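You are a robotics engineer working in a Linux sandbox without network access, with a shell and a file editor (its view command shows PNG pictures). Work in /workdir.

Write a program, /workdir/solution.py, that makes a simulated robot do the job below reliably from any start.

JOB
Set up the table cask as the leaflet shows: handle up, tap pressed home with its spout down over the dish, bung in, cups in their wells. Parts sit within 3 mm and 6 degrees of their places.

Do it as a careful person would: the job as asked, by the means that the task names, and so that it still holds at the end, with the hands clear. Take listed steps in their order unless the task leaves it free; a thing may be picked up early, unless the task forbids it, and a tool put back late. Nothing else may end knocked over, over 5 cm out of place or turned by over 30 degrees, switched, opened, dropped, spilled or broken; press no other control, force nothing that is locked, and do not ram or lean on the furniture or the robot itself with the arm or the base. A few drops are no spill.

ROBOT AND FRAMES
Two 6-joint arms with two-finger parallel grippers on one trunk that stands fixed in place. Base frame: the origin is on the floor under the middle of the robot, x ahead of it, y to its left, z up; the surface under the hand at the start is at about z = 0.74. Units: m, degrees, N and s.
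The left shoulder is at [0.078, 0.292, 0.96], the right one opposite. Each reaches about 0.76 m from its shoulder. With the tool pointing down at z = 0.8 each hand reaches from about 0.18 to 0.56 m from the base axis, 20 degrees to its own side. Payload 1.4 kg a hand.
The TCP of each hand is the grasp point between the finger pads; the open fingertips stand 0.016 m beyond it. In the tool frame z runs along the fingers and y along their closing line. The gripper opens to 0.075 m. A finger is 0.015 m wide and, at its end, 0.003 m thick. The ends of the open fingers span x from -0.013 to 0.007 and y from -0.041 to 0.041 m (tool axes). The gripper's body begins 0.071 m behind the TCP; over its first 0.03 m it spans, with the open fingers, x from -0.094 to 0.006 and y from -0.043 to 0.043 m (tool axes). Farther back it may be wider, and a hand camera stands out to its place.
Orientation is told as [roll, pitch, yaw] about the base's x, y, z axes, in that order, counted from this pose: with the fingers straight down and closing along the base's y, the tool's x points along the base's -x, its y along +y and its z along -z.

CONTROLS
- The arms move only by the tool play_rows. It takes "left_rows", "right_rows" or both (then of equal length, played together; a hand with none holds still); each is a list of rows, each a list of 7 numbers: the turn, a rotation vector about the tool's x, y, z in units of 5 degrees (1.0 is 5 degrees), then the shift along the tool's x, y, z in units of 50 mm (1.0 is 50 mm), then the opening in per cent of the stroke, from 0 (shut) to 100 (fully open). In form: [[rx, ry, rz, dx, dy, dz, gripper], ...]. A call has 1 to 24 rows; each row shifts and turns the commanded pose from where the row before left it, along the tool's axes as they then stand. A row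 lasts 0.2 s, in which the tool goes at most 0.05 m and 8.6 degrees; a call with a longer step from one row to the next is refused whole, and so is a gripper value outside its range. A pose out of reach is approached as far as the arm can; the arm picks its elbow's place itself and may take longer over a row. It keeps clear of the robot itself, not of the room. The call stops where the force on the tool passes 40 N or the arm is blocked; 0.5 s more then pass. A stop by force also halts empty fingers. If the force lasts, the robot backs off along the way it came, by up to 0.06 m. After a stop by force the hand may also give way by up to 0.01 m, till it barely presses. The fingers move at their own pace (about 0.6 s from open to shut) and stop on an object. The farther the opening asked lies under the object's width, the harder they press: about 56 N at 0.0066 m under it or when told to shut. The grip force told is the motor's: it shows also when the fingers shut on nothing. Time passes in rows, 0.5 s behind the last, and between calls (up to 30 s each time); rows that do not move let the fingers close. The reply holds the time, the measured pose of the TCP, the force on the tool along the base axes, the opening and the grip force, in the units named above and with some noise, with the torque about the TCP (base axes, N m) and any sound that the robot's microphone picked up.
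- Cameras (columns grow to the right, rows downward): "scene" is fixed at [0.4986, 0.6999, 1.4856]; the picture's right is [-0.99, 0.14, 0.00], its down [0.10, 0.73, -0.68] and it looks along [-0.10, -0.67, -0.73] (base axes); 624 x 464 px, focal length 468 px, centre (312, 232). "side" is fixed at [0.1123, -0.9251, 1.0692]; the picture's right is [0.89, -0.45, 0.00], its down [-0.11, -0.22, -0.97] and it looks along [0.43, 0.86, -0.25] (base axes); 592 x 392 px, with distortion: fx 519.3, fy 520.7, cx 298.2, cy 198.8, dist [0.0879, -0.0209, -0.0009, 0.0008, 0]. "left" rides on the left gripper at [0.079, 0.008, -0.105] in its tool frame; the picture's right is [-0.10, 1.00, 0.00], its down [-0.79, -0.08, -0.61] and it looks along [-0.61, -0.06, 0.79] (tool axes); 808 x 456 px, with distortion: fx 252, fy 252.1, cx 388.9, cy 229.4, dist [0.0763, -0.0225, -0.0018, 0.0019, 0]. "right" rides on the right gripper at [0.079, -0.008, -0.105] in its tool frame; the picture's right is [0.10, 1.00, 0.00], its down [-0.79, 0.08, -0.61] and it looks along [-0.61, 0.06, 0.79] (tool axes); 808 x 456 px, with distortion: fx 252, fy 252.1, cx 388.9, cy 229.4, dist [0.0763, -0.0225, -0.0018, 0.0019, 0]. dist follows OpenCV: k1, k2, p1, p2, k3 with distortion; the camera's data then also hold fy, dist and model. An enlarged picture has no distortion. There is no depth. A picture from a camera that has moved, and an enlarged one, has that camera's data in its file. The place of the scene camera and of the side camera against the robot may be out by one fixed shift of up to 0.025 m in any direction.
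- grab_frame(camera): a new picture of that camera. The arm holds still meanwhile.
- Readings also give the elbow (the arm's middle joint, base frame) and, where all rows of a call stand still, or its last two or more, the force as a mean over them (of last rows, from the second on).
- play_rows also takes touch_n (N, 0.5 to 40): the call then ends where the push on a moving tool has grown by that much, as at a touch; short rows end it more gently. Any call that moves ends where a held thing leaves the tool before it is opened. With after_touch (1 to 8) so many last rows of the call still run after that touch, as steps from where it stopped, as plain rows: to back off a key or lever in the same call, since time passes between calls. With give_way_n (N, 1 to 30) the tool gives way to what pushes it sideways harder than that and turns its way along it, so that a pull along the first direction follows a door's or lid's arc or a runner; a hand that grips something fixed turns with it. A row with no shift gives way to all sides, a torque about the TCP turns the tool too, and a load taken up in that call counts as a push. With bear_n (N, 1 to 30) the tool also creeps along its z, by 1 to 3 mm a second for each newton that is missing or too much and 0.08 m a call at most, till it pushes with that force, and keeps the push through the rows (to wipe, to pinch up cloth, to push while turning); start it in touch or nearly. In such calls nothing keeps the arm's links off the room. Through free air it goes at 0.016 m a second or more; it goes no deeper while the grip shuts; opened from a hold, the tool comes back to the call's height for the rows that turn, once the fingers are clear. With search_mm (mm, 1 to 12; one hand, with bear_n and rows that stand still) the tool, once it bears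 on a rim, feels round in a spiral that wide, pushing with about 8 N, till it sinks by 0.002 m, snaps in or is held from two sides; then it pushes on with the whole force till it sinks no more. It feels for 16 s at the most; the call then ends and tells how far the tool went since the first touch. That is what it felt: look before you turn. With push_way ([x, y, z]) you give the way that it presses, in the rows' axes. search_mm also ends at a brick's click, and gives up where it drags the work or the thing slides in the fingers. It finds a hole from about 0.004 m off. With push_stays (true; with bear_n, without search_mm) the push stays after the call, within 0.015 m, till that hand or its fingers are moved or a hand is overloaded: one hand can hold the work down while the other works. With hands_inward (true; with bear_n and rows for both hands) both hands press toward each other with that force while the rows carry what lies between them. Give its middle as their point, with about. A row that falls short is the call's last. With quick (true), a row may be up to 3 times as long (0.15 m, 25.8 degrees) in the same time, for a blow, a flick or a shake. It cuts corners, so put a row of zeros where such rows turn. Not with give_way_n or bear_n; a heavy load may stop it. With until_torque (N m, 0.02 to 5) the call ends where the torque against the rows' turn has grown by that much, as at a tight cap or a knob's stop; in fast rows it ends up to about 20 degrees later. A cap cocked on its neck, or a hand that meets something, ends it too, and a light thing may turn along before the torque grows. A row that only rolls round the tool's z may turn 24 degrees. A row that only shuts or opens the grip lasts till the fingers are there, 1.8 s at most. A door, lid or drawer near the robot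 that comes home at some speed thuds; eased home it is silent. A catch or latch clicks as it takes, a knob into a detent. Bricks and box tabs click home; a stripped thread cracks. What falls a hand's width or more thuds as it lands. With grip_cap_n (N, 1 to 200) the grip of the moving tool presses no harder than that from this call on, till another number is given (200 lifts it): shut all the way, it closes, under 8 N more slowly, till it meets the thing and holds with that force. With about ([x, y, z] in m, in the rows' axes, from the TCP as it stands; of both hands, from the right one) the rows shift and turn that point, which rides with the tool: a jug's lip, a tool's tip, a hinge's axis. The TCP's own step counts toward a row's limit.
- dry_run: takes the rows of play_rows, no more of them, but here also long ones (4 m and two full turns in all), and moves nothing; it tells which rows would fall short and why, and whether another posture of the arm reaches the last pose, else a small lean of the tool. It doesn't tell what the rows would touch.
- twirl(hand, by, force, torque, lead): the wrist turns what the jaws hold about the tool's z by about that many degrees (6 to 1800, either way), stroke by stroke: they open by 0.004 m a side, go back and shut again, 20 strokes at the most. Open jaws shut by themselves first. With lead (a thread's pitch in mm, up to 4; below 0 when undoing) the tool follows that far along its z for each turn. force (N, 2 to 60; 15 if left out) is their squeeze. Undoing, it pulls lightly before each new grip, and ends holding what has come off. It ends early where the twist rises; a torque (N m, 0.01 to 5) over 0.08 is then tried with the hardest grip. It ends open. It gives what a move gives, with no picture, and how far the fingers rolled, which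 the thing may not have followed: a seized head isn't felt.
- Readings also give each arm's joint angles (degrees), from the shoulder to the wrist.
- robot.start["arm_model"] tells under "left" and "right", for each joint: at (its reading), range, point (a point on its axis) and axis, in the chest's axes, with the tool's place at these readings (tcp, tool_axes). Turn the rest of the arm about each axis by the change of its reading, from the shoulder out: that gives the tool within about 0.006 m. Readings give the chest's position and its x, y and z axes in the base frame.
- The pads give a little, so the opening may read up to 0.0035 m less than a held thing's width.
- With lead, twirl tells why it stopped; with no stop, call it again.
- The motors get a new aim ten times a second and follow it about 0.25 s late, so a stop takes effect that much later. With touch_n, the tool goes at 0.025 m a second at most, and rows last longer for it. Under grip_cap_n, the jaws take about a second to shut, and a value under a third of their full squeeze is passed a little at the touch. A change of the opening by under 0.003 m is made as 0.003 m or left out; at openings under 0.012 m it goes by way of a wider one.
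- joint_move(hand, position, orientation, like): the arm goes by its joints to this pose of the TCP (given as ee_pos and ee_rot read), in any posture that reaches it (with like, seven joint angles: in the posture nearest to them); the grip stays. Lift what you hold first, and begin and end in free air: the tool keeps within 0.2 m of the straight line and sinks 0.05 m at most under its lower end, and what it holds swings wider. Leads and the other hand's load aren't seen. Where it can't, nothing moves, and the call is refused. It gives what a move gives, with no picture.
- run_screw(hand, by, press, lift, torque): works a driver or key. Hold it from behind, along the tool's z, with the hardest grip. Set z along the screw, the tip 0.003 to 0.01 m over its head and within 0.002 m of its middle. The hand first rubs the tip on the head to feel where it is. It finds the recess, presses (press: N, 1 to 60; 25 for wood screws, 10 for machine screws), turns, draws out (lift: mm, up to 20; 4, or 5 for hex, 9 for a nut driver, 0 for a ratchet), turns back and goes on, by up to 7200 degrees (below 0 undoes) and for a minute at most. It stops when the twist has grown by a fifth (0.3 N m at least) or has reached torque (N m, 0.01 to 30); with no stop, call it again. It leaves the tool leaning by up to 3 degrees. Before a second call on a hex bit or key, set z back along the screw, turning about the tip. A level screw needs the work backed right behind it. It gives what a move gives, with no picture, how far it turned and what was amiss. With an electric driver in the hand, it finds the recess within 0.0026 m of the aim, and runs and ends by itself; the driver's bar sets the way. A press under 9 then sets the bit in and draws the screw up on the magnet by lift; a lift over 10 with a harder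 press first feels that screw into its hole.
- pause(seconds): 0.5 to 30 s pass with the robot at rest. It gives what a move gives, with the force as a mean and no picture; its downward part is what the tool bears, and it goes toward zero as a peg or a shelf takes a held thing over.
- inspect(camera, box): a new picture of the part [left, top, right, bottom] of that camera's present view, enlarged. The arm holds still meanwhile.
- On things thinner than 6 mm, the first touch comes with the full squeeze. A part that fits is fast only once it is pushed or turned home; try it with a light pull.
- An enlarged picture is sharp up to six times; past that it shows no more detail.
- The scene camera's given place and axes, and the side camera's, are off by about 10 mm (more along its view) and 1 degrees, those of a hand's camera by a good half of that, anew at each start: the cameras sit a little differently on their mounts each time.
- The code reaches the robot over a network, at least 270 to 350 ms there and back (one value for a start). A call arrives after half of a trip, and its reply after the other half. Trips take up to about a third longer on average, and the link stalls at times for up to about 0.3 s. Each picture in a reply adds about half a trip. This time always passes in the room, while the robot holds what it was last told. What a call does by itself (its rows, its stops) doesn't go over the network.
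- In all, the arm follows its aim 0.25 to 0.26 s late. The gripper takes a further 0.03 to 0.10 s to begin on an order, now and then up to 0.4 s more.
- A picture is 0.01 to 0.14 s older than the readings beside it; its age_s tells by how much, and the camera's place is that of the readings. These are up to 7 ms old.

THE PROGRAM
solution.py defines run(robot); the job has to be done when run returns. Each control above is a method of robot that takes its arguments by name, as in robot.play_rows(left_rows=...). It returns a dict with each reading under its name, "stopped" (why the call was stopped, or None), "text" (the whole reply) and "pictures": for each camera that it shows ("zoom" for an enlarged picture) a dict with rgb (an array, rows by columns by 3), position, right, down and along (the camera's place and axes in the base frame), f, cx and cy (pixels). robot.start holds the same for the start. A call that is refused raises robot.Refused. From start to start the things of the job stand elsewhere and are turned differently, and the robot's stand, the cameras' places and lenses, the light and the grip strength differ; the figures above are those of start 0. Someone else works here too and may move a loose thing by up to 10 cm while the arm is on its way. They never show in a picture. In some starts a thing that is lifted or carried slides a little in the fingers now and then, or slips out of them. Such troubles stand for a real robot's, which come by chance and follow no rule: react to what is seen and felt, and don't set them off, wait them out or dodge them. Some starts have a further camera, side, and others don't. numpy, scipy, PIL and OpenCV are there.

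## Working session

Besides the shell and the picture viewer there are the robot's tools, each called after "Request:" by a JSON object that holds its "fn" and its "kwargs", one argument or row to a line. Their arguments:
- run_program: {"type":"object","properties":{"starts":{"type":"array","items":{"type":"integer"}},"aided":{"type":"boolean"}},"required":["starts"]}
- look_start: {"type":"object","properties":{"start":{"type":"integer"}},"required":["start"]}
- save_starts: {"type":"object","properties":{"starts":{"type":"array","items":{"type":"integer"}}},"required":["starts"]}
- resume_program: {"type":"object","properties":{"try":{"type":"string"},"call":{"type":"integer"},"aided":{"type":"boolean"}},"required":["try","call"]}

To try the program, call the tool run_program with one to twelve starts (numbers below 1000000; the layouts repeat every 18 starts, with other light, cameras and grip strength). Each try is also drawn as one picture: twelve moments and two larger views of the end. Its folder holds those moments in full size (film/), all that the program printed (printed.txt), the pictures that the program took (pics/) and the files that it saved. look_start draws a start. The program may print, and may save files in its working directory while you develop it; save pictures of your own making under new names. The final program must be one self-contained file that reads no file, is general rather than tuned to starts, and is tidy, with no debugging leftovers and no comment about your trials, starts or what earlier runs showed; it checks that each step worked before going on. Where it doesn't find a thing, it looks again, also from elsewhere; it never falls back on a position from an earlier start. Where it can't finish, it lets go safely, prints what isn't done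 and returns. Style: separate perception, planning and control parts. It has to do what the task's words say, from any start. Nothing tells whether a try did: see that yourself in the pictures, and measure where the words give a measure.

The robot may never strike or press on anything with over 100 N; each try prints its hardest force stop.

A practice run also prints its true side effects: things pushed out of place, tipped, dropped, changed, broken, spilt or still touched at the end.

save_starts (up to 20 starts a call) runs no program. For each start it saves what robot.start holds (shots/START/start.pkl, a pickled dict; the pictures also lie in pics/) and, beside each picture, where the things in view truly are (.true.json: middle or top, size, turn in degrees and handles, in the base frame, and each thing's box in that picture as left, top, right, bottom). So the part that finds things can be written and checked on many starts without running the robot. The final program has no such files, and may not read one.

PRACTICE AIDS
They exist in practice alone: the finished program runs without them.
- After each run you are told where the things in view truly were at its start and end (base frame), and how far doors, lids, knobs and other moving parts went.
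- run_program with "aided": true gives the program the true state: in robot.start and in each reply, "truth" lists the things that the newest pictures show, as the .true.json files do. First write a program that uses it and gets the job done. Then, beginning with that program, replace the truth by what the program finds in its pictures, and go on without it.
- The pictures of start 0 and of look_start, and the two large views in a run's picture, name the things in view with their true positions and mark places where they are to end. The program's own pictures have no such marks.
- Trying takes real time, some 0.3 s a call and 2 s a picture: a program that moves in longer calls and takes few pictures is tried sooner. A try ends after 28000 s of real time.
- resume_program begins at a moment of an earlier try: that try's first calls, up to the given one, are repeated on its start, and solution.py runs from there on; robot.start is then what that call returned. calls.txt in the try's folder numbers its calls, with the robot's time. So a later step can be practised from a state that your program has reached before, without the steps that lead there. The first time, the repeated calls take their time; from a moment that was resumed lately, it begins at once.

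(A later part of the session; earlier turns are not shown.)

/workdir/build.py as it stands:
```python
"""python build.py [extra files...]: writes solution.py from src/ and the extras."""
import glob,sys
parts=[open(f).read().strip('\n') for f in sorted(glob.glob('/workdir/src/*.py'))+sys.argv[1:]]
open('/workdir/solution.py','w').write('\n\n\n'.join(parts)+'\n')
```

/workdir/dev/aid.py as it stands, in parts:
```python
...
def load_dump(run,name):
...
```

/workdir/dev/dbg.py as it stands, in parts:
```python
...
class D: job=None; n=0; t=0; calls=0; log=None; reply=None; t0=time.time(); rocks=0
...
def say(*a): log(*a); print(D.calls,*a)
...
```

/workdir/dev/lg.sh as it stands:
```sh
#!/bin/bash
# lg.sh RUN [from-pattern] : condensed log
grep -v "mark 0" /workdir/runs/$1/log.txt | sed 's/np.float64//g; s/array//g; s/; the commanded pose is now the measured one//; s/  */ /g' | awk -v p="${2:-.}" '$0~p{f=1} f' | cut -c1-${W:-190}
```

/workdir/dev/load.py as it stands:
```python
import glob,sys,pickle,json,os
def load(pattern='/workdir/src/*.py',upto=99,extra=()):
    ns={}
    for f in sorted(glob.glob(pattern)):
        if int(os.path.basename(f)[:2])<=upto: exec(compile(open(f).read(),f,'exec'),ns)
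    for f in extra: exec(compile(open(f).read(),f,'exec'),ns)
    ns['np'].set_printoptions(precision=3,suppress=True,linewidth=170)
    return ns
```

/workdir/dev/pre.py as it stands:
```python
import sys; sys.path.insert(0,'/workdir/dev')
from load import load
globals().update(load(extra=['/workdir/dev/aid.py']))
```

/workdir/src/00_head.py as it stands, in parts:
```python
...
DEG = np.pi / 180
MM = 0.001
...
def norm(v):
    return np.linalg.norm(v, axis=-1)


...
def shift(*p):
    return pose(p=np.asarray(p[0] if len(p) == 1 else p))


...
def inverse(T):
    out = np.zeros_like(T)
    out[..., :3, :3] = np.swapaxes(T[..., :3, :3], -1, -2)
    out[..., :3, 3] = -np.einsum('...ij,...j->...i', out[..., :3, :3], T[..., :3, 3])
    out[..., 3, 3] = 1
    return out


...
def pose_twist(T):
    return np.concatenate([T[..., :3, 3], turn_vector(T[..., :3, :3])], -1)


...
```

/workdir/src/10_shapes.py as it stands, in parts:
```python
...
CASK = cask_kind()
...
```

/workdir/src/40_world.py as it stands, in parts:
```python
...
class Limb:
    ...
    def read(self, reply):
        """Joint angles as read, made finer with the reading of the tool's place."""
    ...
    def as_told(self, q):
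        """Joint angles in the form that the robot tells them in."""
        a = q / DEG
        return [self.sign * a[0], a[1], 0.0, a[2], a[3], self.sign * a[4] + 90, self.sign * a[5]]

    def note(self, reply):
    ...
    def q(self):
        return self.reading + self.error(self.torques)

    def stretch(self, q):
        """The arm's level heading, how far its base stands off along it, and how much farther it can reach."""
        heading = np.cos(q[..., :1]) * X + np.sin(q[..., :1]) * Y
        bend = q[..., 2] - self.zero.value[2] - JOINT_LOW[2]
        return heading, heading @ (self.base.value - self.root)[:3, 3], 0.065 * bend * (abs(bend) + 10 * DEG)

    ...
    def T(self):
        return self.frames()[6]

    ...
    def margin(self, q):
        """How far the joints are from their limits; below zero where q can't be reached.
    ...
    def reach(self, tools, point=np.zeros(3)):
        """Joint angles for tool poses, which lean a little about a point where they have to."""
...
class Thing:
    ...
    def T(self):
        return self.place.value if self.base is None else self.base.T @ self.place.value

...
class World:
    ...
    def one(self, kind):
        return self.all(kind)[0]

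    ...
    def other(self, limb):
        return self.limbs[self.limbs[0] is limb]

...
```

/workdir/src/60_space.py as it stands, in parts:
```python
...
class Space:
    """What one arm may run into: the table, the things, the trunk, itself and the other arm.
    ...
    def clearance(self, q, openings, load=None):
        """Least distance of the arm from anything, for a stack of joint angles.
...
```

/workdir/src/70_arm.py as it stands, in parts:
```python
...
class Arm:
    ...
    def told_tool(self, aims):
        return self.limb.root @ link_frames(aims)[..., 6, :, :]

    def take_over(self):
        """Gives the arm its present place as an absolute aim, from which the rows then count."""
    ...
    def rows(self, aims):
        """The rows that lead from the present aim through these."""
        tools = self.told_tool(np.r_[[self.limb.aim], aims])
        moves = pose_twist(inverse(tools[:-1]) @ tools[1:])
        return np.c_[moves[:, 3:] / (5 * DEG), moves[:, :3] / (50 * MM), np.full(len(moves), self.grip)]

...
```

```bash
cd /workdir; cat > /tmp/t1.py <<'EOF'
exec(open('/workdir/dev/pre.py').read())
for r,cs in (('027_start25',(307,310,322)),('027_start33',(231,234,244)),('027_start28',(262,765,771,777))):
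    for c in cs:
        w,d=load_dump(r,f'w{c:04d}t'); l=w.one(CASK).limb
        print(r,c,l.name,'read',(l.reading/DEG).round(1),'aim-read',((l.aim-l.reading)/DEG).round(1),'T',l.T[:3,3],l.T[:3,2].round(2),'reserve',round(l.stretch(l.q)[2]/MM),'off',round(l.stretch(l.q)[1]/MM),'margin',round(l.margin(l.q)/DEG),'torq',l.torques.round(1),'clear',Space(w,l).clearance(l.q[None],0.02).round(3))
    print('  zero',(l.zero.value/DEG).round(1),'other',(w.other(l).q/DEG).round())
EOF
OMP_NUM_THREADS=1 timeout 560 python /tmp/t1.py; sed -n 304,311p runs/027_start25/calls.txt; ls runs/027_start25 | grep -v "^w\|^v"; ls runs/027_start25/film
```

```text
027_start25 307 right read [ 65.2  60.6  53.5  -3.7 -13.5  -0.9] aim-read [ 0.  -1.4 -1.8 -4.  -0.5  0.3] T [0.328 0.349 0.898] [ 0.18  0.9  -0.41] reserve 31 off 5 margin 6 torq [-0.  14.2  8.2  1.9  0.1 -0.1] clear [0.035]
027_start25 310 right read [ 65.2  59.9  48.6   7.7 -13.6  -0.8] aim-read [ 0.1 -1.5 -1.7 -4.  -0.6  0.3] T [0.322 0.338 0.907] [ 0.16  0.86 -0.49] reserve 23 off 5 margin 5 torq [-0.2 14.2  8.1  1.9  0.1 -0.1] clear [0.035]
027_start25 322 right read [70.9 63.4 47.6 -0.  14.6  8.7] aim-read [ 0.1 -1.5 -1.8 -4.1  0.2  0.2] T [0.332 0.354 0.9  ] [ 0.53  0.74 -0.4 ] reserve 22 off 4 margin 4 torq [-0.2 14.6  8.2  1.9 -0.1 -0. ] clear [0.035]
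  zero [ 0.2  0.5  0.   2.   0.8 -2.3] other [ 75. -15. 100.  80.  -1.  -0.]
027_start33 231 right read [ 71.   44.6  82.7 -16.  -15.4  -7.7] aim-read [-0.  -1.7 -1.  -5.3 -0.  -0.5] T [0.235 0.31  0.9  ] [ 0.05  0.91 -0.41] reserve 93 off 0 margin 23 torq [ 0.1 13.   6.9  2.1  0.   0.1] clear [0.029]
027_start33 234 right read [ 70.8  42.1  80.4  -6.4 -15.7  -7.7] aim-read [ 0.  -1.7 -0.9 -4.2 -0.  -0.5] T [0.233 0.298 0.912] [ 0.04  0.88 -0.48] reserve 87 off 0 margin 21 torq [-0.1 12.9  6.8  1.9  0.1  0.1] clear [0.034]
027_start33 244 right read [75.4 54.6 63.1 -5.  19.2  4.1] aim-read [ 0.  -1.7 -0.9 -4.1  0.7 -0.6] T [0.284 0.336 0.901] [ 0.54  0.74 -0.4 ] reserve 47 off 0 margin 12 torq [-0.  14.1  6.9  1.9 -0.2  0.1] clear [0.007]
  zero [-0.1  1.1  0.3  1.1  0.3  4.3] other [ 75. -15. 101.  80.  -1.  -0.]
027_start28 262 left read [-47.7  41.1  66.8  22.5  -5.1  -8.7] aim-read [ 0.1 -0.6 -2.3 -2.6 -0.3  0.1] T [ 0.483 -0.122  0.919] [ 0.53 -0.4  -0.75] reserve 54 off 28 margin 6 torq [-0.2 11.3  8.8  1.4  0.1 -0. ] clear [0.035]
027_start28 765 left read [-24.9  13.1 104.6   8.   25.9  55.8] aim-read [ 0.  -1.4 -1.5 -3.7  0.8  0.8] T [0.512 0.058 0.963] [ 0.43 -0.64 -0.64] reserve 162 off 33 margin 32 torq [-0.   9.1  7.6  1.6 -0.3 -0.1] clear [0.035]
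027_start28 771 left read [-24.6  13.3 102.3  12.7  25.2  57.5] aim-read [ 0.  -1.5 -1.5 -3.5  0.6  0.8] T [0.511 0.064 0.965] [ 0.41 -0.62 -0.67] reserve 154 off 33 margin 30 torq [-0.   9.2  7.6  1.6 -0.2 -0.1] clear [0.035]
027_start28 777 left read [-24.6  13.3 102.2  13.   25.2  57.5] aim-read [ 0.  -1.5 -1.5 -3.9  0.7  0.8] T [0.51  0.064 0.965] [ 0.41 -0.62 -0.67] reserve 154 off 33 margin 30 torq [-0.   9.2  7.5  1.6 -0.2 -0.1] clear [0.035]
  zero [-0.1 -0.6  0.8  6.9 -1.7  1.1] other [-75. -16. 101.  81.   1.   0.]
304 654.3 s inspect
305 654.8 s inspect
306 658.5 s play_rows
307 659.5 s joint_move
308 660.8 s play_rows
309 663.7 s play_rows
310 664.8 s joint_move
311 666.6 s pause
calls.txt
film
film.png
log.txt
pics
printed.txt
solution.py
00_0s.png
01_37s.png
02_87s.png
03_125s.png
04_221s.png
05_373s.png
06_514s.png
07_833s.png
08_988s.png
09_1154s.png
10_1430s.png
11_1639s.png
```

View /workdir/runs/027_start25/film.png

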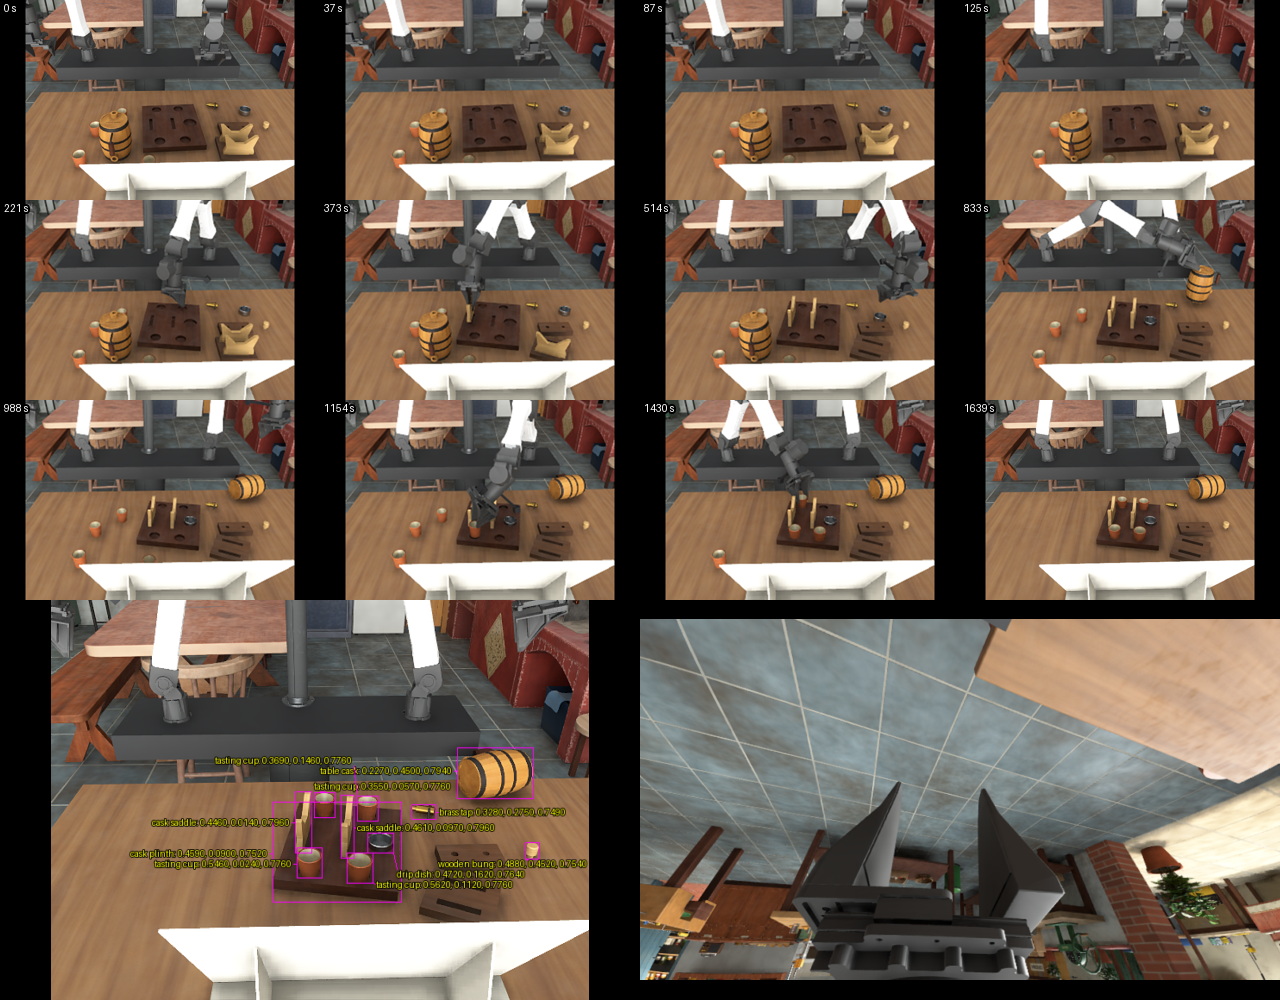

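```bash
cd /workdir; cat dev/resume.py; ls runs/027_start33 | grep "^w02[0-4]"; sed -n 222,236p runs/027_start33/calls.txt
```

```text
"""python dev/resume.py RUN DUMP [extra.py]: builds solution.py to go on from that dump."""
import sys,pickle,re,base64,zlib,subprocess
run,name=sys.argv[1:3]; d=pickle.load(open(f'/workdir/runs/{run}/{name}.pkl','rb'))
if 'start' not in d:
    st=pickle.load(open(f"/workdir/shots/{run.split('start')[1]}/start.pkl",'rb')); st={k:v for k,v in st.items() if k!='text'}
    st['pictures']={k:{**p,'rgb':p['rgb'].shape} for k,p in st['pictures'].items()}; d['start']=st; d['calls']=int(name[1:5])
open('/tmp/state.py','w').write('STATE=%r\n'%base64.b64encode(zlib.compress(pickle.dumps(d))).decode())
subprocess.run(['python','/workdir/build.py','/workdir/dev/dbg.py','/tmp/state.py']+sys.argv[3:]); print('resume',run,'call',d['calls'])
w0207.pkl
w0231t.pkl
w0234t.pkl
w0238.pkl
w0244t.pkl
w0247t.pkl
222 470.4 s inspect
223 470.9 s inspect
224 471.3 s inspect
225 479.1 s play_rows
226 481.7 s play_rows
227 482.1 s inspect
228 482.6 s inspect
229 483.1 s inspect
230 486.2 s play_rows
231 487.2 s joint_move
232 488.5 s play_rows
233 491.4 s play_rows
234 492.7 s joint_move
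235 494.6 s pause
236 494.9 s inspect
```

```bash
cd /workdir; cat > dev/x_block.py <<'EOF'
def experiment(j):
    w=j.world; l=w.one(CASK).limb; arm=j.hands.arms[l]; r=j.robot
    def raw(tag,aims,**o):
        aims=np.array(aims); rep=r.play_rows(**{l.name+'_rows':arm.rows(aims).tolist()},**o); rd=l.read(rep)
        e=pose_twist(inverse(arm.told_tool(aims[-1]))@arm.told_tool(rd))
        say(tag,len(aims),'lag',((aims[-1]-rd)/DEG).round(1),f'{norm(e[:3])/MM:.0f} mm {norm(e[3:])/DEG:.1f} deg','F',rep[l.name+'_contact_force'],'dt',round(rep['t']-D.tt,1),rep['stopped'] and rep['stopped'][:60]); D.tt=rep['t']
        l.aim=rd if rep['stopped'] else aims[-1]; arm.note(rep)
        if rep['stopped']: arm.take_over(); D.tt=D.t; say('   after',((l.reading-rd)/DEG).round(1))
        return rep
    D.tt=0; T0=l.T; hi=shift(0.02,-0.05,0.10)@T0; lo=shift(0,0,-0.03)@hi
    def jm(tool):
        aim=arm.aims(l.reach(tool)); t=arm.told_tool(aim); ang=Rotation.from_matrix(t[:3,:3]*[-1,1,-1]).as_euler('xyz',degrees=True)
        rep=r.joint_move(hand=l.name,position=t[:3,3].tolist(),orientation=ang.tolist(),like=l.as_told(aim)); l.aim=aim; arm.note(rep); D.tt=rep['t']
        say('jm',((aim-l.reading)/DEG).round(1),rep['stopped'])
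    def go(tag,tool,n=5,tail=2,**o):
        q0=l.q; q1=l.reach(tool); a=arm.aims(np.linspace(q0,q1,n+1)[1:],np.sign(q1-q0)); return raw(tag,np.r_[a,[a[-1]]*tail] if tail else a,**o)
    jm(hi); rep=raw('still',[l.aim]*3); print(rep['text'][:600])
    rep=go('down',lo); print(rep['text'][:700]); jm(lo)
    go('up',hi); jm(hi)
    go('down tail0',lo,tail=0); jm(lo); go('up tail0',hi,tail=0); jm(hi)
    go('down tail8',lo,tail=8); jm(lo); go('up tail8',hi,tail=8); jm(hi)
    for o in (dict(quick=True),dict(touch_n=40),dict(until_torque=5),dict(give_way_n=30)):
        go('down '+str(o),lo,**o); jm(lo); go('up '+str(o),hi,**o); jm(hi)
    for d in (0.005,0.06,0.1):
        go(f'up {d}',shift(0,0,d)@hi,n=8); jm(hi)
    for dq in (1,3,10): raw(f'J6 {dq}',[l.aim+np.eye(6)[5]*dq*DEG*k/3 for k in (1,2,3,3,3)]); jm(hi)
    for dq in (1,3,10): raw(f'J1 {dq}',[l.aim-np.eye(6)[0]*dq*DEG*k/4 for k in (1,2,3,4,4,4)]); jm(hi)
EOF
python dev/resume.py 027_start33 w0231t dev/x_block.py
```

```text
resume 027_start33 call 231
```

Request:
{"fn": "resume_program", "kwargs": {
  "try": "027_start33",
  "call": 231,
  "aided": true
}}

```text
start 33: the program ran to its end; ended at 572 s after 49 calls; force stops 0; side effects: cask barrel is still touched; picture: runs/028_start33/film.png
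truly, at the start (base frame, m): cask plinth middle [0.424, -0.024, 0.752], turned 179.0 degrees; cask saddle middle [0.527, 0.167, 0.789], turned -88.0 degrees; cask saddle middle [0.587, 0.169, 0.789], turned -88.0 degrees; table cask middle [0.594, -0.286, 0.816], turned -137.0 degrees; wooden bung middle [0.523, 0.392, 0.754], turned 88.0 degrees; drip dish middle [0.496, 0.325, 0.751], turned 76.0 degrees; tasting cup middle [0.439, -0.217, 0.763], turned -120.0 degrees; tasting cup middle [0.622, 0.01, 0.763], turned -162.0 degrees; tasting cup middle [0.439, -0.411, 0.763], turned 11.0 degrees; tasting cup middle [0.579, -0.428, 0.763], turned 151.0 degrees; brass tap middle [0.368, 0.19, 0.749], turned 44.0 degrees; tap block middle [0.45, 0.18, 0.75], turned -90.0 degrees
truly, at the end (base frame, m): cask plinth middle [0.424, -0.024, 0.752], turned 179.0 degrees; cask saddle middle [0.424, -0.016, 0.796], turned 0.0 degrees; cask saddle middle [0.423, -0.1, 0.796], turned -1.0 degrees; table cask middle [0.271, 0.245, 0.913], turned -114.0 degrees; wooden bung middle [0.523, 0.392, 0.754], turned 88.0 degrees; drip dish middle [0.425, 0.05, 0.764], turned 21.0 degrees; tasting cup middle [0.439, -0.217, 0.763], turned -120.0 degrees; tasting cup middle [0.622, 0.01, 0.763], turned -162.0 degrees; tasting cup middle [0.439, -0.411, 0.763], turned 11.0 degrees; tasting cup middle [0.579, -0.428, 0.763], turned 151.0 degrees; brass tap middle [0.368, 0.19, 0.749], turned 44.0 degrees; tap block middle [0.45, 0.18, 0.75], turned -90.0 degrees; saddle rack middle [0.558, 0.167, 0.748], turned -76.0 degrees
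 None
249 jm [ 0.1 -2.1 -1.5 -3.9 -0.1 -0.1] None
250 down {'touch_n': 40} 7 lag [ 0.3 -0.1 -0.4 -5.6 -0.7  0.1] 27 mm 6.1 deg F [0.3, 0.1, -1.4] dt 3.6 None
251 jm [-0.1 -1.8 -1.2 -4.9 -0.1 -0.5] None
252 up {'touch_n': 40} 7 lag [-0.4 -3.5 -3.  -2.7 -0.7 -0.9] 70 mm 9.6 deg F [-0.4, -0.5, -6.8] dt 3.3 None
253 jm [ 0.  -1.8 -2.2 -3.6 -0.1 -0.5] None
254 down {'until_torque': 5} 7 lag [ 0.3 -0.2  0.  -6.1 -0.8  0. ] 26 mm 6.3 deg F [0.8, 0.6, -1.4] dt 2.2 None
255 jm [-0.  -1.8 -0.8 -5.2 -0.1 -0.5] None
256 up {'until_torque': 5} 7 lag [-0.4 -3.4 -2.9 -2.9 -0.7 -0.9] 69 mm 9.5 deg F [-0.6, 0.1, -7.4] dt 2.2 None
257 jm [ 0.  -1.8 -2.  -3.7 -0.1 -0.4] None
258 down {'give_way_n': 30} 7 lag [ 0.3 -0.2  0.  -6.  -0.7 -0. ] 27 mm 6.3 deg F [0.4, 1.2, 0.0] dt 2.2 None
259 jm [-0.  -1.8 -0.8 -5.2 -0.1 -0.5] None
260 up {'give_way_n': 30} 7 lag [-0.4 -3.5 -2.5 -2.8 -0.7 -0.8] 66 mm 9.2 deg F [0.8, 1.8, -6.7] dt 2.3 None
261 jm [ 0.  -1.9 -1.7 -3.6 -0.1 -0.4] None
262 up 0.005 10 lag [-0.5 -3.7 -2.8 -5.6 -0.8  0.2] 81 mm 12.1 deg F [-0.2, -1.4, -1.0] dt 3.4 stopped in row 10 (right hand): the arm was blocked; the com
263    after [ 0.  -0.  -0.   0.7 -0.   0. ]
264 jm [ 0.  -1.8 -1.1 -6.2 -0.1 -0.5] None
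265 up 0.06 10 lag [-0.3 -3.3 -3.2 -2.8 -0.7 -0.9] 69 mm 9.7 deg F [-1.3, -0.9, -6.9] dt 2.8 None
266 jm [ 0.  -0.7 -0.3 -8.6 -0.1 -0.4] None
267 up 0.1 10 lag [-0.2 -0.1 -2.5 -3.1 -0.7 -0.7] 33 mm 6.0 deg F [-3.9, -7.3, -7.5] dt 2.8 None
268 jm [  0.1  -1.7  -0.7 -10.2  -0.1  -0.1] None
269 J6 1 5 lag [ 0.1 -1.7 -0.7 -5.3 -0.1  0.1] 44 mm 7.7 deg F [1.8, 2.2, -2.3] dt 1.8 None
270 jm [ 0.1 -1.7 -0.7 -5.3 -0.1 -0.8] None
271 J6 3 5 lag [ 0.1 -1.7 -0.8 -5.3 -0.1  0.2] 44 mm 7.7 deg F [0.8, 2.1, -3.0] dt 1.8 None
272 jm [ 0.1 -1.7 -0.8 -5.3 -0.1 -1.3] None
273 J6 10 5 lag [ 0.1 -1.7 -0.8 -5.3 -0.1  0.9] 44 mm 7.5 deg F [0.5, 0.7, -2.9] dt 1.8 None
274 jm [ 0.1 -1.7 -0.8 -5.3 -0.1 -2.5] None
275 J1 1 6 lag [-0.2 -1.7 -0.8 -5.3 -0.1 -0.7] 45 mm 8.1 deg F [-0.1, 2.2, -3.0] dt 2.0 None
276 jm [ 0.4 -1.7 -0.9 -5.3 -0.1 -0.7] None
277 J1 3 6 lag [-0.2 -1.8 -0.9 -5.2 -0.1 -0.7] 45 mm 8.2 deg F [-0.1, 1.4, -3.0] dt 2.0 None
278 jm [ 0.4 -1.7 -0.8 -5.3 -0.1 -0.6] None
279 J1 10 6 lag [-0.  -1.8 -1.2 -5.2 -0.2 -0.5] 47 mm 8.3 deg F [0.2, -1.0, -4.0] dt 2.0 None
280 jm [-0.5 -1.7 -0.8 -5.3 -0.1 -0.5] None
280 errors sad 0.4/0.1 sad 0.4/0.2 dis 0.6/0.5 cas 330.8/102.6 tap 117.2/138.5 bun 153.7/89.3 cup 40.1/0.2 cup 52.7/0.2 cup 104.3/0.2 cup 73.8/0.2 troubles 0 t 572 real 476
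```

```bash
cd /workdir; grep -v "^ *[0-9]* *[0-9]* jm" runs/028_start33/log.txt | head -16 | cut -c1-170; grep -n "blocked" -B1 -A12 runs/028_start33/printed.txt | sed -n 1,24p | cut -c1-260
```

```text
 233    490 still 3 lag [ 0.2 -1.5 -0.4 -3.2 -0.9 -0.6] 30 mm 5.4 deg F [1.3, 3.2, -2.1] dt 1.4 None
 234    492 down 7 lag [ 0.4 -0.4 -0.1 -5.7 -0.9 -0.8] 28 mm 6.5 deg F [1.2, 1.0, -1.2] dt 2.3 None
 236    496 up 7 lag [-0.3 -3.6 -2.7 -3.1 -0.9  0.1] 70 mm 9.4 deg F [-0.5, -0.6, -7.8] dt 2.3 None
 238    498 down tail0 5 lag [ 0.4 -0.  -0.2 -6.3 -0.9 -0.7] 28 mm 6.9 deg F [0.9, 0.7, -1.6] dt 1.8 None
 240    501 up tail0 5 lag [-0.3 -3.7 -2.4 -2.9 -0.9  0.2] 68 mm 9.0 deg F [-1.3, -0.2, -8.1] dt 1.8 None
 242    506 down tail8 13 lag [ 0.1 -0.3  0.1 -6.  -0.9 -0.1] 27 mm 6.4 deg F [-0.5, -0.1, -1.4] dt 3.4 None
 244    510 up tail8 13 lag [-0.3 -3.5 -2.6 -2.9 -0.8 -0.7] 67 mm 9.2 deg F [-0.2, 1.0, -6.8] dt 3.5 None
 246    514 down {'quick': True} 7 lag [ 0.4 -0.1 -0.1 -6.  -0.8  0.1] 27 mm 6.3 deg F [1.5, 0.4, -2.1] dt 2.2 None
 248    517 up {'quick': True} 7 lag [-0.2 -3.7 -2.4 -3.1 -0.7 -0.6] 68 mm 9.4 deg F [-0.5, 0.7, -7.4] dt 2.3 None
 250    522 down {'touch_n': 40} 7 lag [ 0.3 -0.1 -0.4 -5.6 -0.7  0.1] 27 mm 6.1 deg F [0.3, 0.1, -1.4] dt 3.6 None
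 252    526 up {'touch_n': 40} 7 lag [-0.4 -3.5 -3.  -2.7 -0.7 -0.9] 70 mm 9.6 deg F [-0.4, -0.5, -6.8] dt 3.3 None
 254    529 down {'until_torque': 5} 7 lag [ 0.3 -0.2  0.  -6.1 -0.8  0. ] 26 mm 6.3 deg F [0.8, 0.6, -1.4] dt 2.2 None
 256    533 up {'until_torque': 5} 7 lag [-0.4 -3.4 -2.9 -2.9 -0.7 -0.9] 69 mm 9.5 deg F [-0.6, 0.1, -7.4] dt 2.2 None
 258    536 down {'give_way_n': 30} 7 lag [ 0.3 -0.2  0.  -6.  -0.7 -0. ] 27 mm 6.3 deg F [0.4, 1.2, 0.0] dt 2.2 None
 260    539 up {'give_way_n': 30} 7 lag [-0.4 -3.5 -2.5 -2.8 -0.7 -0.8] 66 mm 9.2 deg F [0.8, 1.8, -6.7] dt 2.3 None
 262    544 STOPPED play_rows row 10 (right hand): the arm was blocked
68-261 jm [ 0.  -1.9 -1.7 -3.6 -0.1 -0.4] None
69:262 up 0.005 10 lag [-0.5 -3.7 -2.8 -5.6 -0.8  0.2] 81 mm 12.1 deg F [-0.2, -1.4, -1.0] dt 3.4 stopped in row 10 (right hand): the arm was blocked; the com
70-263    after [ 0.  -0.  -0.   0.7 -0.   0. ]
71-264 jm [ 0.  -1.8 -1.1 -6.2 -0.1 -0.5] None
72-265 up 0.06 10 lag [-0.3 -3.3 -3.2 -2.8 -0.7 -0.9] 69 mm 9.7 deg F [-1.3, -0.9, -6.9] dt 2.8 None
73-266 jm [ 0.  -0.7 -0.3 -8.6 -0.1 -0.4] None
74-267 up 0.1 10 lag [-0.2 -0.1 -2.5 -3.1 -0.7 -0.7] 33 mm 6.0 deg F [-3.9, -7.3, -7.5] dt 2.8 None
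75-268 jm [  0.1  -1.7  -0.7 -10.2  -0.1  -0.1] None
76-269 J6 1 5 lag [ 0.1 -1.7 -0.7 -5.3 -0.1  0.1] 44 mm 7.7 deg F [1.8, 2.2, -2.3] dt 1.8 None
77-270 jm [ 0.1 -1.7 -0.7 -5.3 -0.1 -0.8] None
78-271 J6 3 5 lag [ 0.1 -1.7 -0.8 -5.3 -0.1  0.2] 44 mm 7.7 deg F [0.8, 2.1, -3.0] dt 1.8 None
79-272 jm [ 0.1 -1.7 -0.8 -5.3 -0.1 -1.3] None
80-273 J6 10 5 lag [ 0.1 -1.7 -0.8 -5.3 -0.1  0.9] 44 mm 7.5 deg F [0.5, 0.7, -2.9] dt 1.8 None
81-274 jm [ 0.1 -1.7 -0.8 -5.3 -0.1 -2.5] None
```

```bash
cd /workdir; W=150 dev/lg.sh 027_start29 "tap True" | grep -v "line_up\|pushed\|identify.*None" | head -48
```

```text
 445 1040 tap True at 22 N drift 2
 460 1054 => 0.1 mm 2.2 deg [-0.1 -0.1 0.1 0.5 0. 2.2]
 460 1054 FILL cask [0.426 0.084 0.864]
 460 1054 plan ('left', '', (4.7), 16, ([ 2., 85., 85.]), ([-0.5, -0.9, 0. ])) 1s
 480 1113 picked 15.4 [-1. -0.2 1.7 -0.4 -0.1 0.1]
 480 1113 plan ('left', '', (1.8), 17, ([ 1., 84., 84.]), ([-0.5, -0.9, -0. ])) 1s
 503 1160 => 0.4 mm 0.2 deg [ 0.1 -0.2 0. 0.1 0.1 0.1]
 503 1160 FILL saddle [0.432 0.112 0.764]
 503 1160 plan ('left', '', (4.7), 16, ([ 2., 85., 85.]), ([-0.5, -0.9, 0. ])) 1s
 519 1190 picked 15.4 [ 0.5 -0.2 -1.1 -0.9 0.1 0.2]
 525 1190 => 5.1 mm 1.3 deg [-2.3 4.3 -1.9 -1.2 -0.3 -0.5]
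 525 1190 off saddle [-2.3 4.3 -1.9 -1.2 -0.3 -0.5]
 525 1190 FILL saddle [0.431 0.112 0.764]
 538 1246 put down cask table [ 1.3 -0.6 -0.7 -0.1 0.1 -3.4]
 538 1246 plan ('left', '', (3.1), 12, ([ 5., 0., 34.]), ([-0.6, -0. , -0.8])) 1s
 543 1258 track saddle main 0.96 ['side', 'left'] [ 2.2 -3.4 1.3 0.8 0.2 -0.1]
 552 1286 STOPPED play_rows row 10 (left hand): the held thing left the tool
 553 1288 TROUBLE stopped in row 10 (left hand): the held thing left the tool @ ['glide', 'follow', 'play']
 710 1656 FILL saddle [0.432 0.112 0.764]
 859 1970 identify left saddle [0.473 0.101] -> ('saddle', ([0.427, 0.113, 0.804]), 169, ([-0., 0., 1.]))
 861 1988 TROUBLE no saddle in sight @ ['attempt', 'fill']
 861 1988 FILL saddle [0.432 0.111 0.764]
 861 1988 plan ('left', '', (3.1), 12, ([ 5., 0., 34.]), ([-0.6, 0. , -0.8])) 1s
 866 2000 track saddle main 0 ['side', 'left'] [0. 0. 0. 0. 0. 0.]
 868 2000 track saddle main 0 ['side', 'left'] [0. 0. 0. 0. 0. 0.]
 868 2000 missed? opening 27.4 [-14. 2.2 -46.7 -0.4 -0.5 -0.3]
 868 2000 TROUBLE the saddle is not where it was @ ['pick', 'grasp', 'see']
1044 2430 FILL saddle [0.432 0.111 0.764]
1215 2838 TROUBLE no saddle in sight @ ['attempt', 'fill']
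1215 2838 FILL cup [0.534 0.119 0.753]
1215 2838 plan ('left', '', (3.8), 43, ([-5., 0., 39.]), ([ 0.8, -0. , -0.6])) 2s
1220 2852 track cup main 0.74 ['side', 'left'] [ 1.4 -0.5 -0.1 -0.2 -0.1 0. ]
1230 2878 picked 41.8 [ 1. -0.1 1.4 -0.8 -0.9 0.4]
1230 2878 plan ('left', '', (1.9), 44, ([-4., -0., 37.]), ([ 0.8, 0. , -0.6])) 1s
1231 2883 lag left [-1.4 -3.1 -0.7 3.6 -0.3 -0.1] path [[-45, 42, 105, -20, 0, 0], [-32, 33, 109, -11, -26, -20], [-29, 38, 109, -16, -27, -20]] t: 28
1234 2889 lag left [-1. -3.2 -0.6 3.4 1.8 -0. ] path [[-30, 35, 108, -12, -27, -20], [-29, 38, 109, -16, -27, -20]] t: 2888.6
1237 2894 lag left [-1. -3.3 -0.4 3.2 1.8 -0. ] path [[-30, 35, 108, -13, -25, -20], [-29, 38, 109, -16, -27, -20]] t: 2894.3
1239 2898 TROUBLE the arm does not follow @ ['run', 'approach', 'travel']
1242 2899 FILL cup [0.534 0.119 0.753]
1242 2899 plan ('left', '', (1.7), 44, ([-4., -0., 37.]), ([ 0.8, 0. , -0.6])) 1s
1243 2904 lag left [-1. -3.3 -0. 2.4 1.2 0.2] path [[-30, 35, 108, -13, -25, -20], [-29, 38, 108, -15, -26, -20]] t: 2904.2
1246 2910 lag left [-0.9 -3.2 -0.1 2.5 1.1 0.2] path [[-29, 35, 108, -13, -25, -20], [-29, 38, 108, -15, -26, -20]] t: 2909.6
1249 2915 lag left [-0.8 -3.3 -0.1 2.7 1. 0.1] path [[-29, 35, 108, -12, -25, -20], [-29, 38, 108, -15, -26, -20]] t: 2915.1
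1251 2918 TROUBLE the arm does not follow @ ['run', 'approach', 'travel']
1254 2920 FILL cup [0.534 0.119 0.753]
1254 2920 plan ('left', '', (1.7), 44, ([-4., -0., 37.]), ([ 0.8, 0. , -0.6])) 1s
1255 2925 lag left [-0.8 -3.2 -0.1 2.5 0.8 0.1] path [[-29, 35, 108, -12, -25, -20], [-29, 38, 108, -14, -26, -20]] t: 2924.9
1258 2930 lag left [-0.7 -3.2 -0.2 2.8 0.8 0.1] path [[-29, 35, 108, -12, -25, -20], [-29, 38, 108, -14, -26, -20]] t: 2930.3
```

```bash
cd /workdir; W=170 dev/lg.sh 027_start38 "FILL tap" | grep -v "line_up\|identify.*None" | head -48
```

```text
 311 720 FILL tap [ 0.425 -0.003 0.844]
 311 720 plan ('left', 'AAA', (47.5), 4, ([14., 28., 28.]), ([-0.6, -0.8, 0. ])) 28s
 328 782 track tap main 0.93 ['scene', 'left'] [ 0.7 -4.1 -1.6 -2.6 -1. -0.4]
 328 782 picked 3.8 [-11.9 0.1 0.9 -1.7 -1.9 -2.8]
 328 782 plan ('left', 'TTA', (45.2), 6, ([24., 20., 28.]), ([-0.6, -0.8, -0. ])) 29s
 340 818 track tap main 0.88 ['scene', 'side', 'left'] [-5.8 0.5 -1.3 1.3 1.5 1.5]
 340 818 put down tap table [ 0.4 -0.9 -15.9 1.4 0.1 1. ]
 340 818 plan ('left', 'TA', (39.6), 4, ([17., 25., 28.]), ([-0.8, -0.6, -0. ])) 2s
 354 858 missed? opening 0.0 [ 2.8 -12.5 -7.9 2.1 -0.2 0.9]
 354 858 TROUBLE the tap is not where it was @ ['fill', 'pick', 'grasp']
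 364 864 identify scene tap [0.472 0.453] -> ('tap', ([0.472, 0.452, 0.749]), -39, ([1. , 0.2, 0. ]))
 364 864 FILL tap [ 0.425 -0.002 0.844]
 364 864 plan ('left', 'TA', (40.2), 4, ([17., 25., 28.]), ([-0.8, -0.6, 0. ])) 21s
 381 917 picked 4.2 [-3.2 0.2 1.8 -0.3 0.1 0. ]
 381 917 plan ('left', 'TA', (36.8), 6, ([14., 27., 28.]), ([-0.8, -0.6, 0. ])) 1s
 393 940 track tap main 0.79 ['scene', 'side', 'left'] [-0.6 0.3 -0.4 0. -0.4 0.6]
 393 940 put down tap table [ 1.5 -10.4 6.7 -0. 0.5 1.5]
 393 940 plan ('right', 'A', (30.4), 47, ([ 8., 1., 20.]), ([-0.7, -0.1, 0.7])) 3s
 409 982 picked 47.1 [-1.9 -0.4 -0.7 0.4 -1.4 -0.5]
 409 982 plan ('right', 'A', (21.0), 49, ([ 9., 1., 21.]), ([-0.7, -0.1, 0.7])) 5s
 413 992 put down tap air [ 2.5 2. -1.3 -0.2 -0.1 -0.6]
 413 992 plan ('left', '', (12.9), 18, ([-0., 2., 43.]), ([ 0. , -0.3, -1. ])) 4s
 434 1047 picked 16.7 [ 7.1 0.3 -3.9 -0.1 0.7 1.6]
 434 1047 plan ('left', '', (10.4), 19, ([-0., -4., 49.]), ([-0. , -0.3, -0.9])) 5s
 453 1100 lag left [-0.6 0.9 1.8 -4.5 -0.6 1.3] path [[75, -14, 99, 79, -1, 0], [-39, 13, 122, 11, -48, -27], [-60, 12, 133, -4, -67, -34], [-67, 26, 133, -27, -60, -37]]
 477 1161 helper right most 22 [-0. 0.7 -0.7] pusher 61
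 481 1166 pushed [-0.1 0.1 3.2 -4.3 0.9 2.6] cask [-0.6 -1. 1.1 -0.6 0.1 0.1] sad [0.2, -0.1]
 485 1174 pushed [-0. 0.1 1.2 -0.1 0.1 0.1] cask [-0.7 -0.8 0.6 -0.4 0.2 0.1] sad [0.3, -0.1]
 489 1182 pushed [ 0.1 -0. 1.2 -0.1 0.3 0.2] cask [-0.6 -0.5 -0.1 -0.3 0.1 0. ] sad [0.3, -0.1]
 493 1190 pushed [ 0. -0.1 1.3 -0.1 0.2 -0.1] cask [-0.5 -0.3 -0.6 -0.1 0.1 -0. ] sad [0.4, -0.1]
 497 1198 pushed [-0.2 0.1 1.1 -0.1 0.3 -0.1] cask [-0.5 -0.4 -0.7 -0.1 0.1 0. ] sad [0.4, -0.1]
 501 1206 pushed [-0. -0.1 1.1 -0.3 0.4 0.1] cask [-0.3 -0.2 -1.3 0.1 -0. -0.1] sad [0.5, -0.1]
 505 1213 pushed [-0. -0.1 1.2 -0.4 0.5 0.2] cask [-0.1 -0.1 -1.8 0.3 -0.1 -0.2] sad [0.5, -0.1]
 509 1221 pushed [-0.1 -0.1 1.3 -0.4 0.3 0.2] cask [ 0.2 0.5 -3.1 0.5 -0.2 -0.2] sad [0.7, -0.0]
 510 1227 STOPPED play_rows row 15 (right hand): the arm was blocked
 515 1229 pushed [-0.1 -0.1 1.3 -1.4 0.7 1.1] cask [ 0.2 1.2 -6.3 1. -0.3 -0.1] sad [4.3, -0.0]
 519 1237 pushed [ 0.1 -0.2 1.5 -2.5 1. 0.8] cask [ 0.8 2. -10.4 1.6 -0.6 -0.2] sad [7.1, -0.0]
 520 1246 SOUND heard: snap
 523 1246 pushed [-0. -0.3 0.1 -0.1 0.1 0.6] cask [ 0.9 2.8 -12.8 2.3 -0.6 -0.3] sad [6.9, -0.0]
 523 1246 tap True at 37 N drift 12
 532 1260 track cask main 0.96 ['scene', 'side', 'left', 'right'] [-0.4 -1.4 8.2 -1.1 0.6 0.3]
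 539 1260 => 0.1 mm 0.6 deg [ 0. -0. 0.1 -0.1 0.1 0.6]
 539 1260 FILL cask [ 0.579 -0. 0.864]
 539 1260 plan ('right', '', (3.7), 16, ([-0., 81., 87.]), ([ 0. , -0.5, -0.9])) 1s
 558 1312 picked 15.6 [-0.4 -0.4 0.7 0.4 -0. -0.2]
 558 1312 plan ('right', '', (1.8), 18, ([ 0., 81., 86.]), ([ 0. , -0.5, -0.9])) 1s
 576 1353 pushed [ 0. -0.5 1.1 -0.3 0.1 -0.1] 
 581 1360 => 1.1 mm 0.4 deg [ 0.3 -0.8 1.1 -0.4 0.1 -0.1]
```

```bash
cd /workdir; W=150 dev/lg.sh 027_start38 " 581 1360 =>" | grep -v "line_up\|identify.*None" | head -36; echo; W=150 dev/lg.sh 027_start26 "survey" | grep -v "line_up\|identify.*None\|pushed" | grep -i "tap\|fetch\|TROUBLE\|plan None" | head
```

```text
 581 1360 => 1.1 mm 0.4 deg [ 0.3 -0.8 1.1 -0.4 0.1 -0.1]
 581 1360 FILL bung [ 0.546 -0.001 0.916]
 581 1360 plan ('left', '', (4.2), 22, ([-5., 5., 29.]), ([ 0.5, -0.5, -0.7])) 1s
 597 1404 picked 20.5 [-0.7 0.1 0.4 -0.5 -0.1 0.2]
 597 1404 plan ('left', '', (2.5), 22, ([-4., 4., 29.]), ([ 0.5, -0.5, -0.7])) 0s
 610 1431 pushed [-0.5 0. -0.2 0.2 -0.2 0.1] 
 614 1440 pushed [-0.6 0. -0.2 -0. 0. 0.1] 
 618 1447 => 0.1 mm 0.1 deg [ 0.1 -0.3 -0.2 -0.2 0. 120.2]
 618 1447 FILL cup [ 0.525 -0.099 0.753]
 618 1447 plan ('right', '', (4.1), 43, ([ 3., 3., 40.]), ([-0.5, -0.5, -0.7])) 1s
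 636 1501 picked 42.2 [-2. -0.1 -0.5 -0.3 -0.8 0.1]
 636 1501 plan ('right', '', (1.8), 44, ([ 2., 3., 41.]), ([-0.5, -0.5, -0.7])) 1s
 649 1533 pushed [ 0.6 0.2 0.3 -0. 0.2 -0.3] 
 653 1539 => 0.3 mm 0.0 deg [ 0.2 -0.5 0.3 -0. 0.1 -75.3]
 653 1539 FILL cup [0.523 0.098 0.753]
 653 1539 plan ('left', '', (7.3), 43, ([ 7., -7., 48.]), ([-0.6, 0.6, -0.5])) 1s
 671 1588 picked 42.9 [ 0.9 0.2 1.6 -0.1 -0.2 -0.2]
 671 1588 plan ('left', '', (1.7), 45, ([ 6., -6., 46.]), ([-0.6, 0.6, -0.5])) 1s
 688 1629 pushed [ 0.7 -0.1 0.4 0.3 0.2 0.1] 
 693 1637 => 0.3 mm 0.4 deg [ 0.3 -0.4 0.1 0.4 -0. -74.9]
 693 1637 FILL cup [ 0.435 -0.099 0.753]
 693 1637 plan ('right', '', (4.1), 43, ([ 2., -4., 40.]), ([-0.3, 0.5, -0.8])) 1s
 700 1661 track cup main 0 ['scene', 'right'] [0. 0. 0. 0. 0. 0.]
 702 1661 track cup main 0 ['scene', 'right'] [ 0. -0. 0. 0. 0. 0.]
 702 1661 missed? opening 60.0 [-12.8 0.5 -47.5 0.2 0.6 0. ]
 702 1661 TROUBLE the cup is not where it was @ ['pick', 'grasp', 'see']
 708 1661 identify scene cup [ 0.356 -0.399] -> ('cup', ([ 0.358, -0.395, 0.764]), 91, ([-0., 0., 1.]))
 708 1661 FILL cup [ 0.435 -0.099 0.753]
 708 1661 plan ('right', '', (3.8), 43, ([-3., 3., 40.]), ([ 0.4, -0.4, -0.8])) 1s
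 722 1698 picked 41.4 [ 1. -0.2 -0.5 0.3 0.3 0. ]
 722 1698 plan ('right', '', (1.6), 43, ([-4., 4., 40.]), ([ 0.4, -0.4, -0.8])) 1s
 734 1741 pushed [-0.5 0.8 0.5 0. 0.1 -0.1] 
 737 1747 => 1.1 mm 0.2 deg [ 0.8 -0.9 1. -0.1 -0.3 179.9]
 737 1747 FILL cup [0.433 0.096 0.753]
 737 1747 plan ('right', '', (4.1), 43, ([-4., 2., 39.]), ([ 0.7, -0.4, -0.6])) 2s
 749 1771 picked 41.4 [-0.2 -0.4 -0.5 0.4 0.1 -0.3]

 288 643 FILL tap [ 0.428 -0.05 0.844]
 288 643 plan None 6s
 288 643 TROUBLE no way to bring the tap @ ['attempt', 'fill']
 288 643 FILL tap [ 0.428 -0.05 0.844]
 288 643 plan None 6s
 288 643 TROUBLE no way to bring the tap @ ['attempt', 'fill']
 288 643 FILL tap [ 0.428 -0.05 0.844]
 288 643 plan None 5s
 288 643 TROUBLE no way to bring the tap @ ['attempt', 'fill']
 288 643 FILL tap [ 0.428 -0.05 0.844]
```

```bash
cd /workdir; W=150 dev/lg.sh 027_start30 "survey" | grep -i "FILL\|TROUBLE\|STOPPED\|identify.*-> (\|find_in\|SOUND\|=>" | cut -c1-130 | head -70
```

```text
 72 100 FILL saddle [0.595 0.081 0.764]
 156 323 => 0.3 mm 0.1 deg [ 0.4 0. 0.3 0. 0.1 179.9]
 156 323 FILL saddle [0.511 0.091 0.764]
 196 418 => 0.2 mm 0.1 deg [ -0.3 -0.1 0.2 0.1 -0.1 -180. ]
 196 418 FILL dish [0.445 0.099 0.753]
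 204 427 TROUBLE the dish is not where it was @ ['pick', 'grasp', 'see']
 211 427 identify scene dish [0.675 0.523] -> ('dish', ([0.675, 0.524, 0.751]), -125, ([0., 0., 1.]))
 211 427 FILL dish [0.445 0.099 0.753]
 274 562 => 0.6 mm 0.2 deg [ -0.9 -0.4 0.4 -0.3 0.1 120. ]
 274 562 FILL cask [0.621 0.077 0.864]
 323 688 => 0.7 mm 0.6 deg [-0.3 0. 0.7 -0.3 -0.1 -0.5]
 323 688 FILL tap [0.47 0.097 0.845]
 362 806 TROUBLE the tap is not where it was @ ['fill', 'pick', 'grasp']
 368 813 find_in_hand True [-0.4 -0.2 0.2 -0.6 0.3 -4.8]
 368 813 FILL tap [0.47 0.097 0.844]
 438 977 STOPPED play_rows row 10 (left hand): the arm was blocked
 456 1009 STOPPED play_rows row 10 (left hand): the arm was blocked
 465 1020 TROUBLE out of reach @ ['run', 'push_home', 'angles_for']
 474 1034 FILL saddle [0.51 0.091 0.764]
 492 1095 TROUBLE the tap is not where it was @ ['empty_hands', 'put_down', 'see']
 499 1095 identify scene tap [0.298 0.019] -> ('tap', ([0.299, 0.019, 0.749]), -174, ([-1. , 0.2, 0. ]))
 499 1095 FILL saddle [0.51 0.091 0.764]
 525 1149 => 0.2 mm 0.2 deg [ 0.3 0.1 -0. -0.2 -0.1 -179.9]
 525 1149 FILL cask [0.621 0.077 0.864]
 537 1184 TROUBLE the cask has slid in the fingers @ ['run', 'enter', 'check_grip']
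 543 1192 FILL cask [0.621 0.077 0.864]
 564 1229 => 0.3 mm 0.4 deg [ 0. -0.2 0.2 -0.1 0.2 0.3]
 564 1229 FILL tap [0.47 0.096 0.844]
 608 1346 TROUBLE the tap has slid in the fingers @ ['run', 'enter', 'check_grip']
 616 1361 FILL tap [0.471 0.096 0.844]
 654 1454 STOPPED play_rows row 16 (right hand): the held thing left the tool
 654 1454 SOUND heard: thud
 655 1455 TROUBLE stopped in row 16 (right hand): the held thing left the tool @ ['travel', 'follow', 'play']
 667 1462 identify scene tap [ 0.763 -0.124] -> ('tap', ([ 0.762, -0.124, 0.749]), -13, ([1. , 0.2, 0. ]))
 667 1462 FILL tap [0.472 0.095 0.844]
 736 1637 TROUBLE the tap is not where it was @ ['fill', 'pick', 'grasp']
 742 1642 find_in_hand True [-0.1 -0. 0.2 0.2 0. -0.3]
 742 1642 FILL tap [0.472 0.095 0.844]
 874 2014 SOUND heard: snap
 894 2029 => 0.2 mm 0.5 deg [-0. 0. 0.2 0.1 -0.1 0.5]
 894 2029 FILL saddle [0.594 0.082 0.764]
 920 2085 => 0.8 mm 0.1 deg [ 0.2 0.8 -0.2 0.1 0.1 180. ]
 920 2085 FILL cask [0.621 0.078 0.864]
 948 2150 => 0.3 mm 0.3 deg [ 0.1 -0.3 0. -0.1 -0.3 0.1]
 948 2150 FILL bung [0.59 0.082 0.916]
1002 2281 => 0.1 mm 0.3 deg [ 0.2 -0. -0.2 0.3 0.3 -150. ]
1002 2281 FILL cask [0.621 0.078 0.864]
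1042 2370 => 0.6 mm 0.1 deg [-0. -0.2 -0.5 0.1 -0.1 -0. ]
1042 2370 FILL cup [0.579 0.182 0.753]
1083 2476 => 0.8 mm 0.3 deg [ -0.7 -0.5 0.7 0.3 -0.1 -89.8]
1083 2476 FILL cup [ 0.555 -0.012 0.753]
1122 2598 => 1.0 mm 2.0 deg [ 2.4 -1.6 0.6 1.6 -2.2 -149.8]
1122 2598 FILL saddle [0.594 0.082 0.764]
1147 2641 => 0.2 mm 0.1 deg [ -0.1 0.1 -0.1 -0.1 -0.1 -180. ]
1147 2641 FILL cask [0.621 0.078 0.864]
1175 2717 SOUND heard: thud
1179 2722 => 4.6 mm 2.6 deg [-0.1 1.8 -5. 1.4 -0. -2.2]
1179 2722 FILL cask [0.621 0.078 0.864]
1217 2800 => 0.6 mm 0.2 deg [-0.2 -0.4 0.4 -0.1 -0.1 0. ]
1217 2800 FILL cup [0.489 0.193 0.753]
1253 2878 => 0.4 mm 0.4 deg [ -0.3 0.9 0.2 -0. -0.5 119.7]
1253 2878 FILL cup [ 0.465 -0.001 0.753]
1290 2959 => 0.4 mm 0.4 deg [ 0.5 -0.7 0.3 -0. -0.4 0.2]
1290 2959 FILL saddle [0.594 0.082 0.764]
1315 3004 => 0.8 mm 0.1 deg [ -0.2 0.7 -0.1 -0.2 -0.1 -180. ]
1315 3004 FILL cask [0.621 0.078 0.864]
1329 3050 TROUBLE the cask has slid in the fingers @ ['run', 'enter', 'check_grip']
1335 3058 FILL cask [0.621 0.078 0.864]
1357 3106 => 0.2 mm 0.2 deg [ 0. -0.2 -0.1 0. -0.1 0.2]
1393 3128 TROUBLE the bung is not where it was @ ['attempt', 'review', 'see']
```

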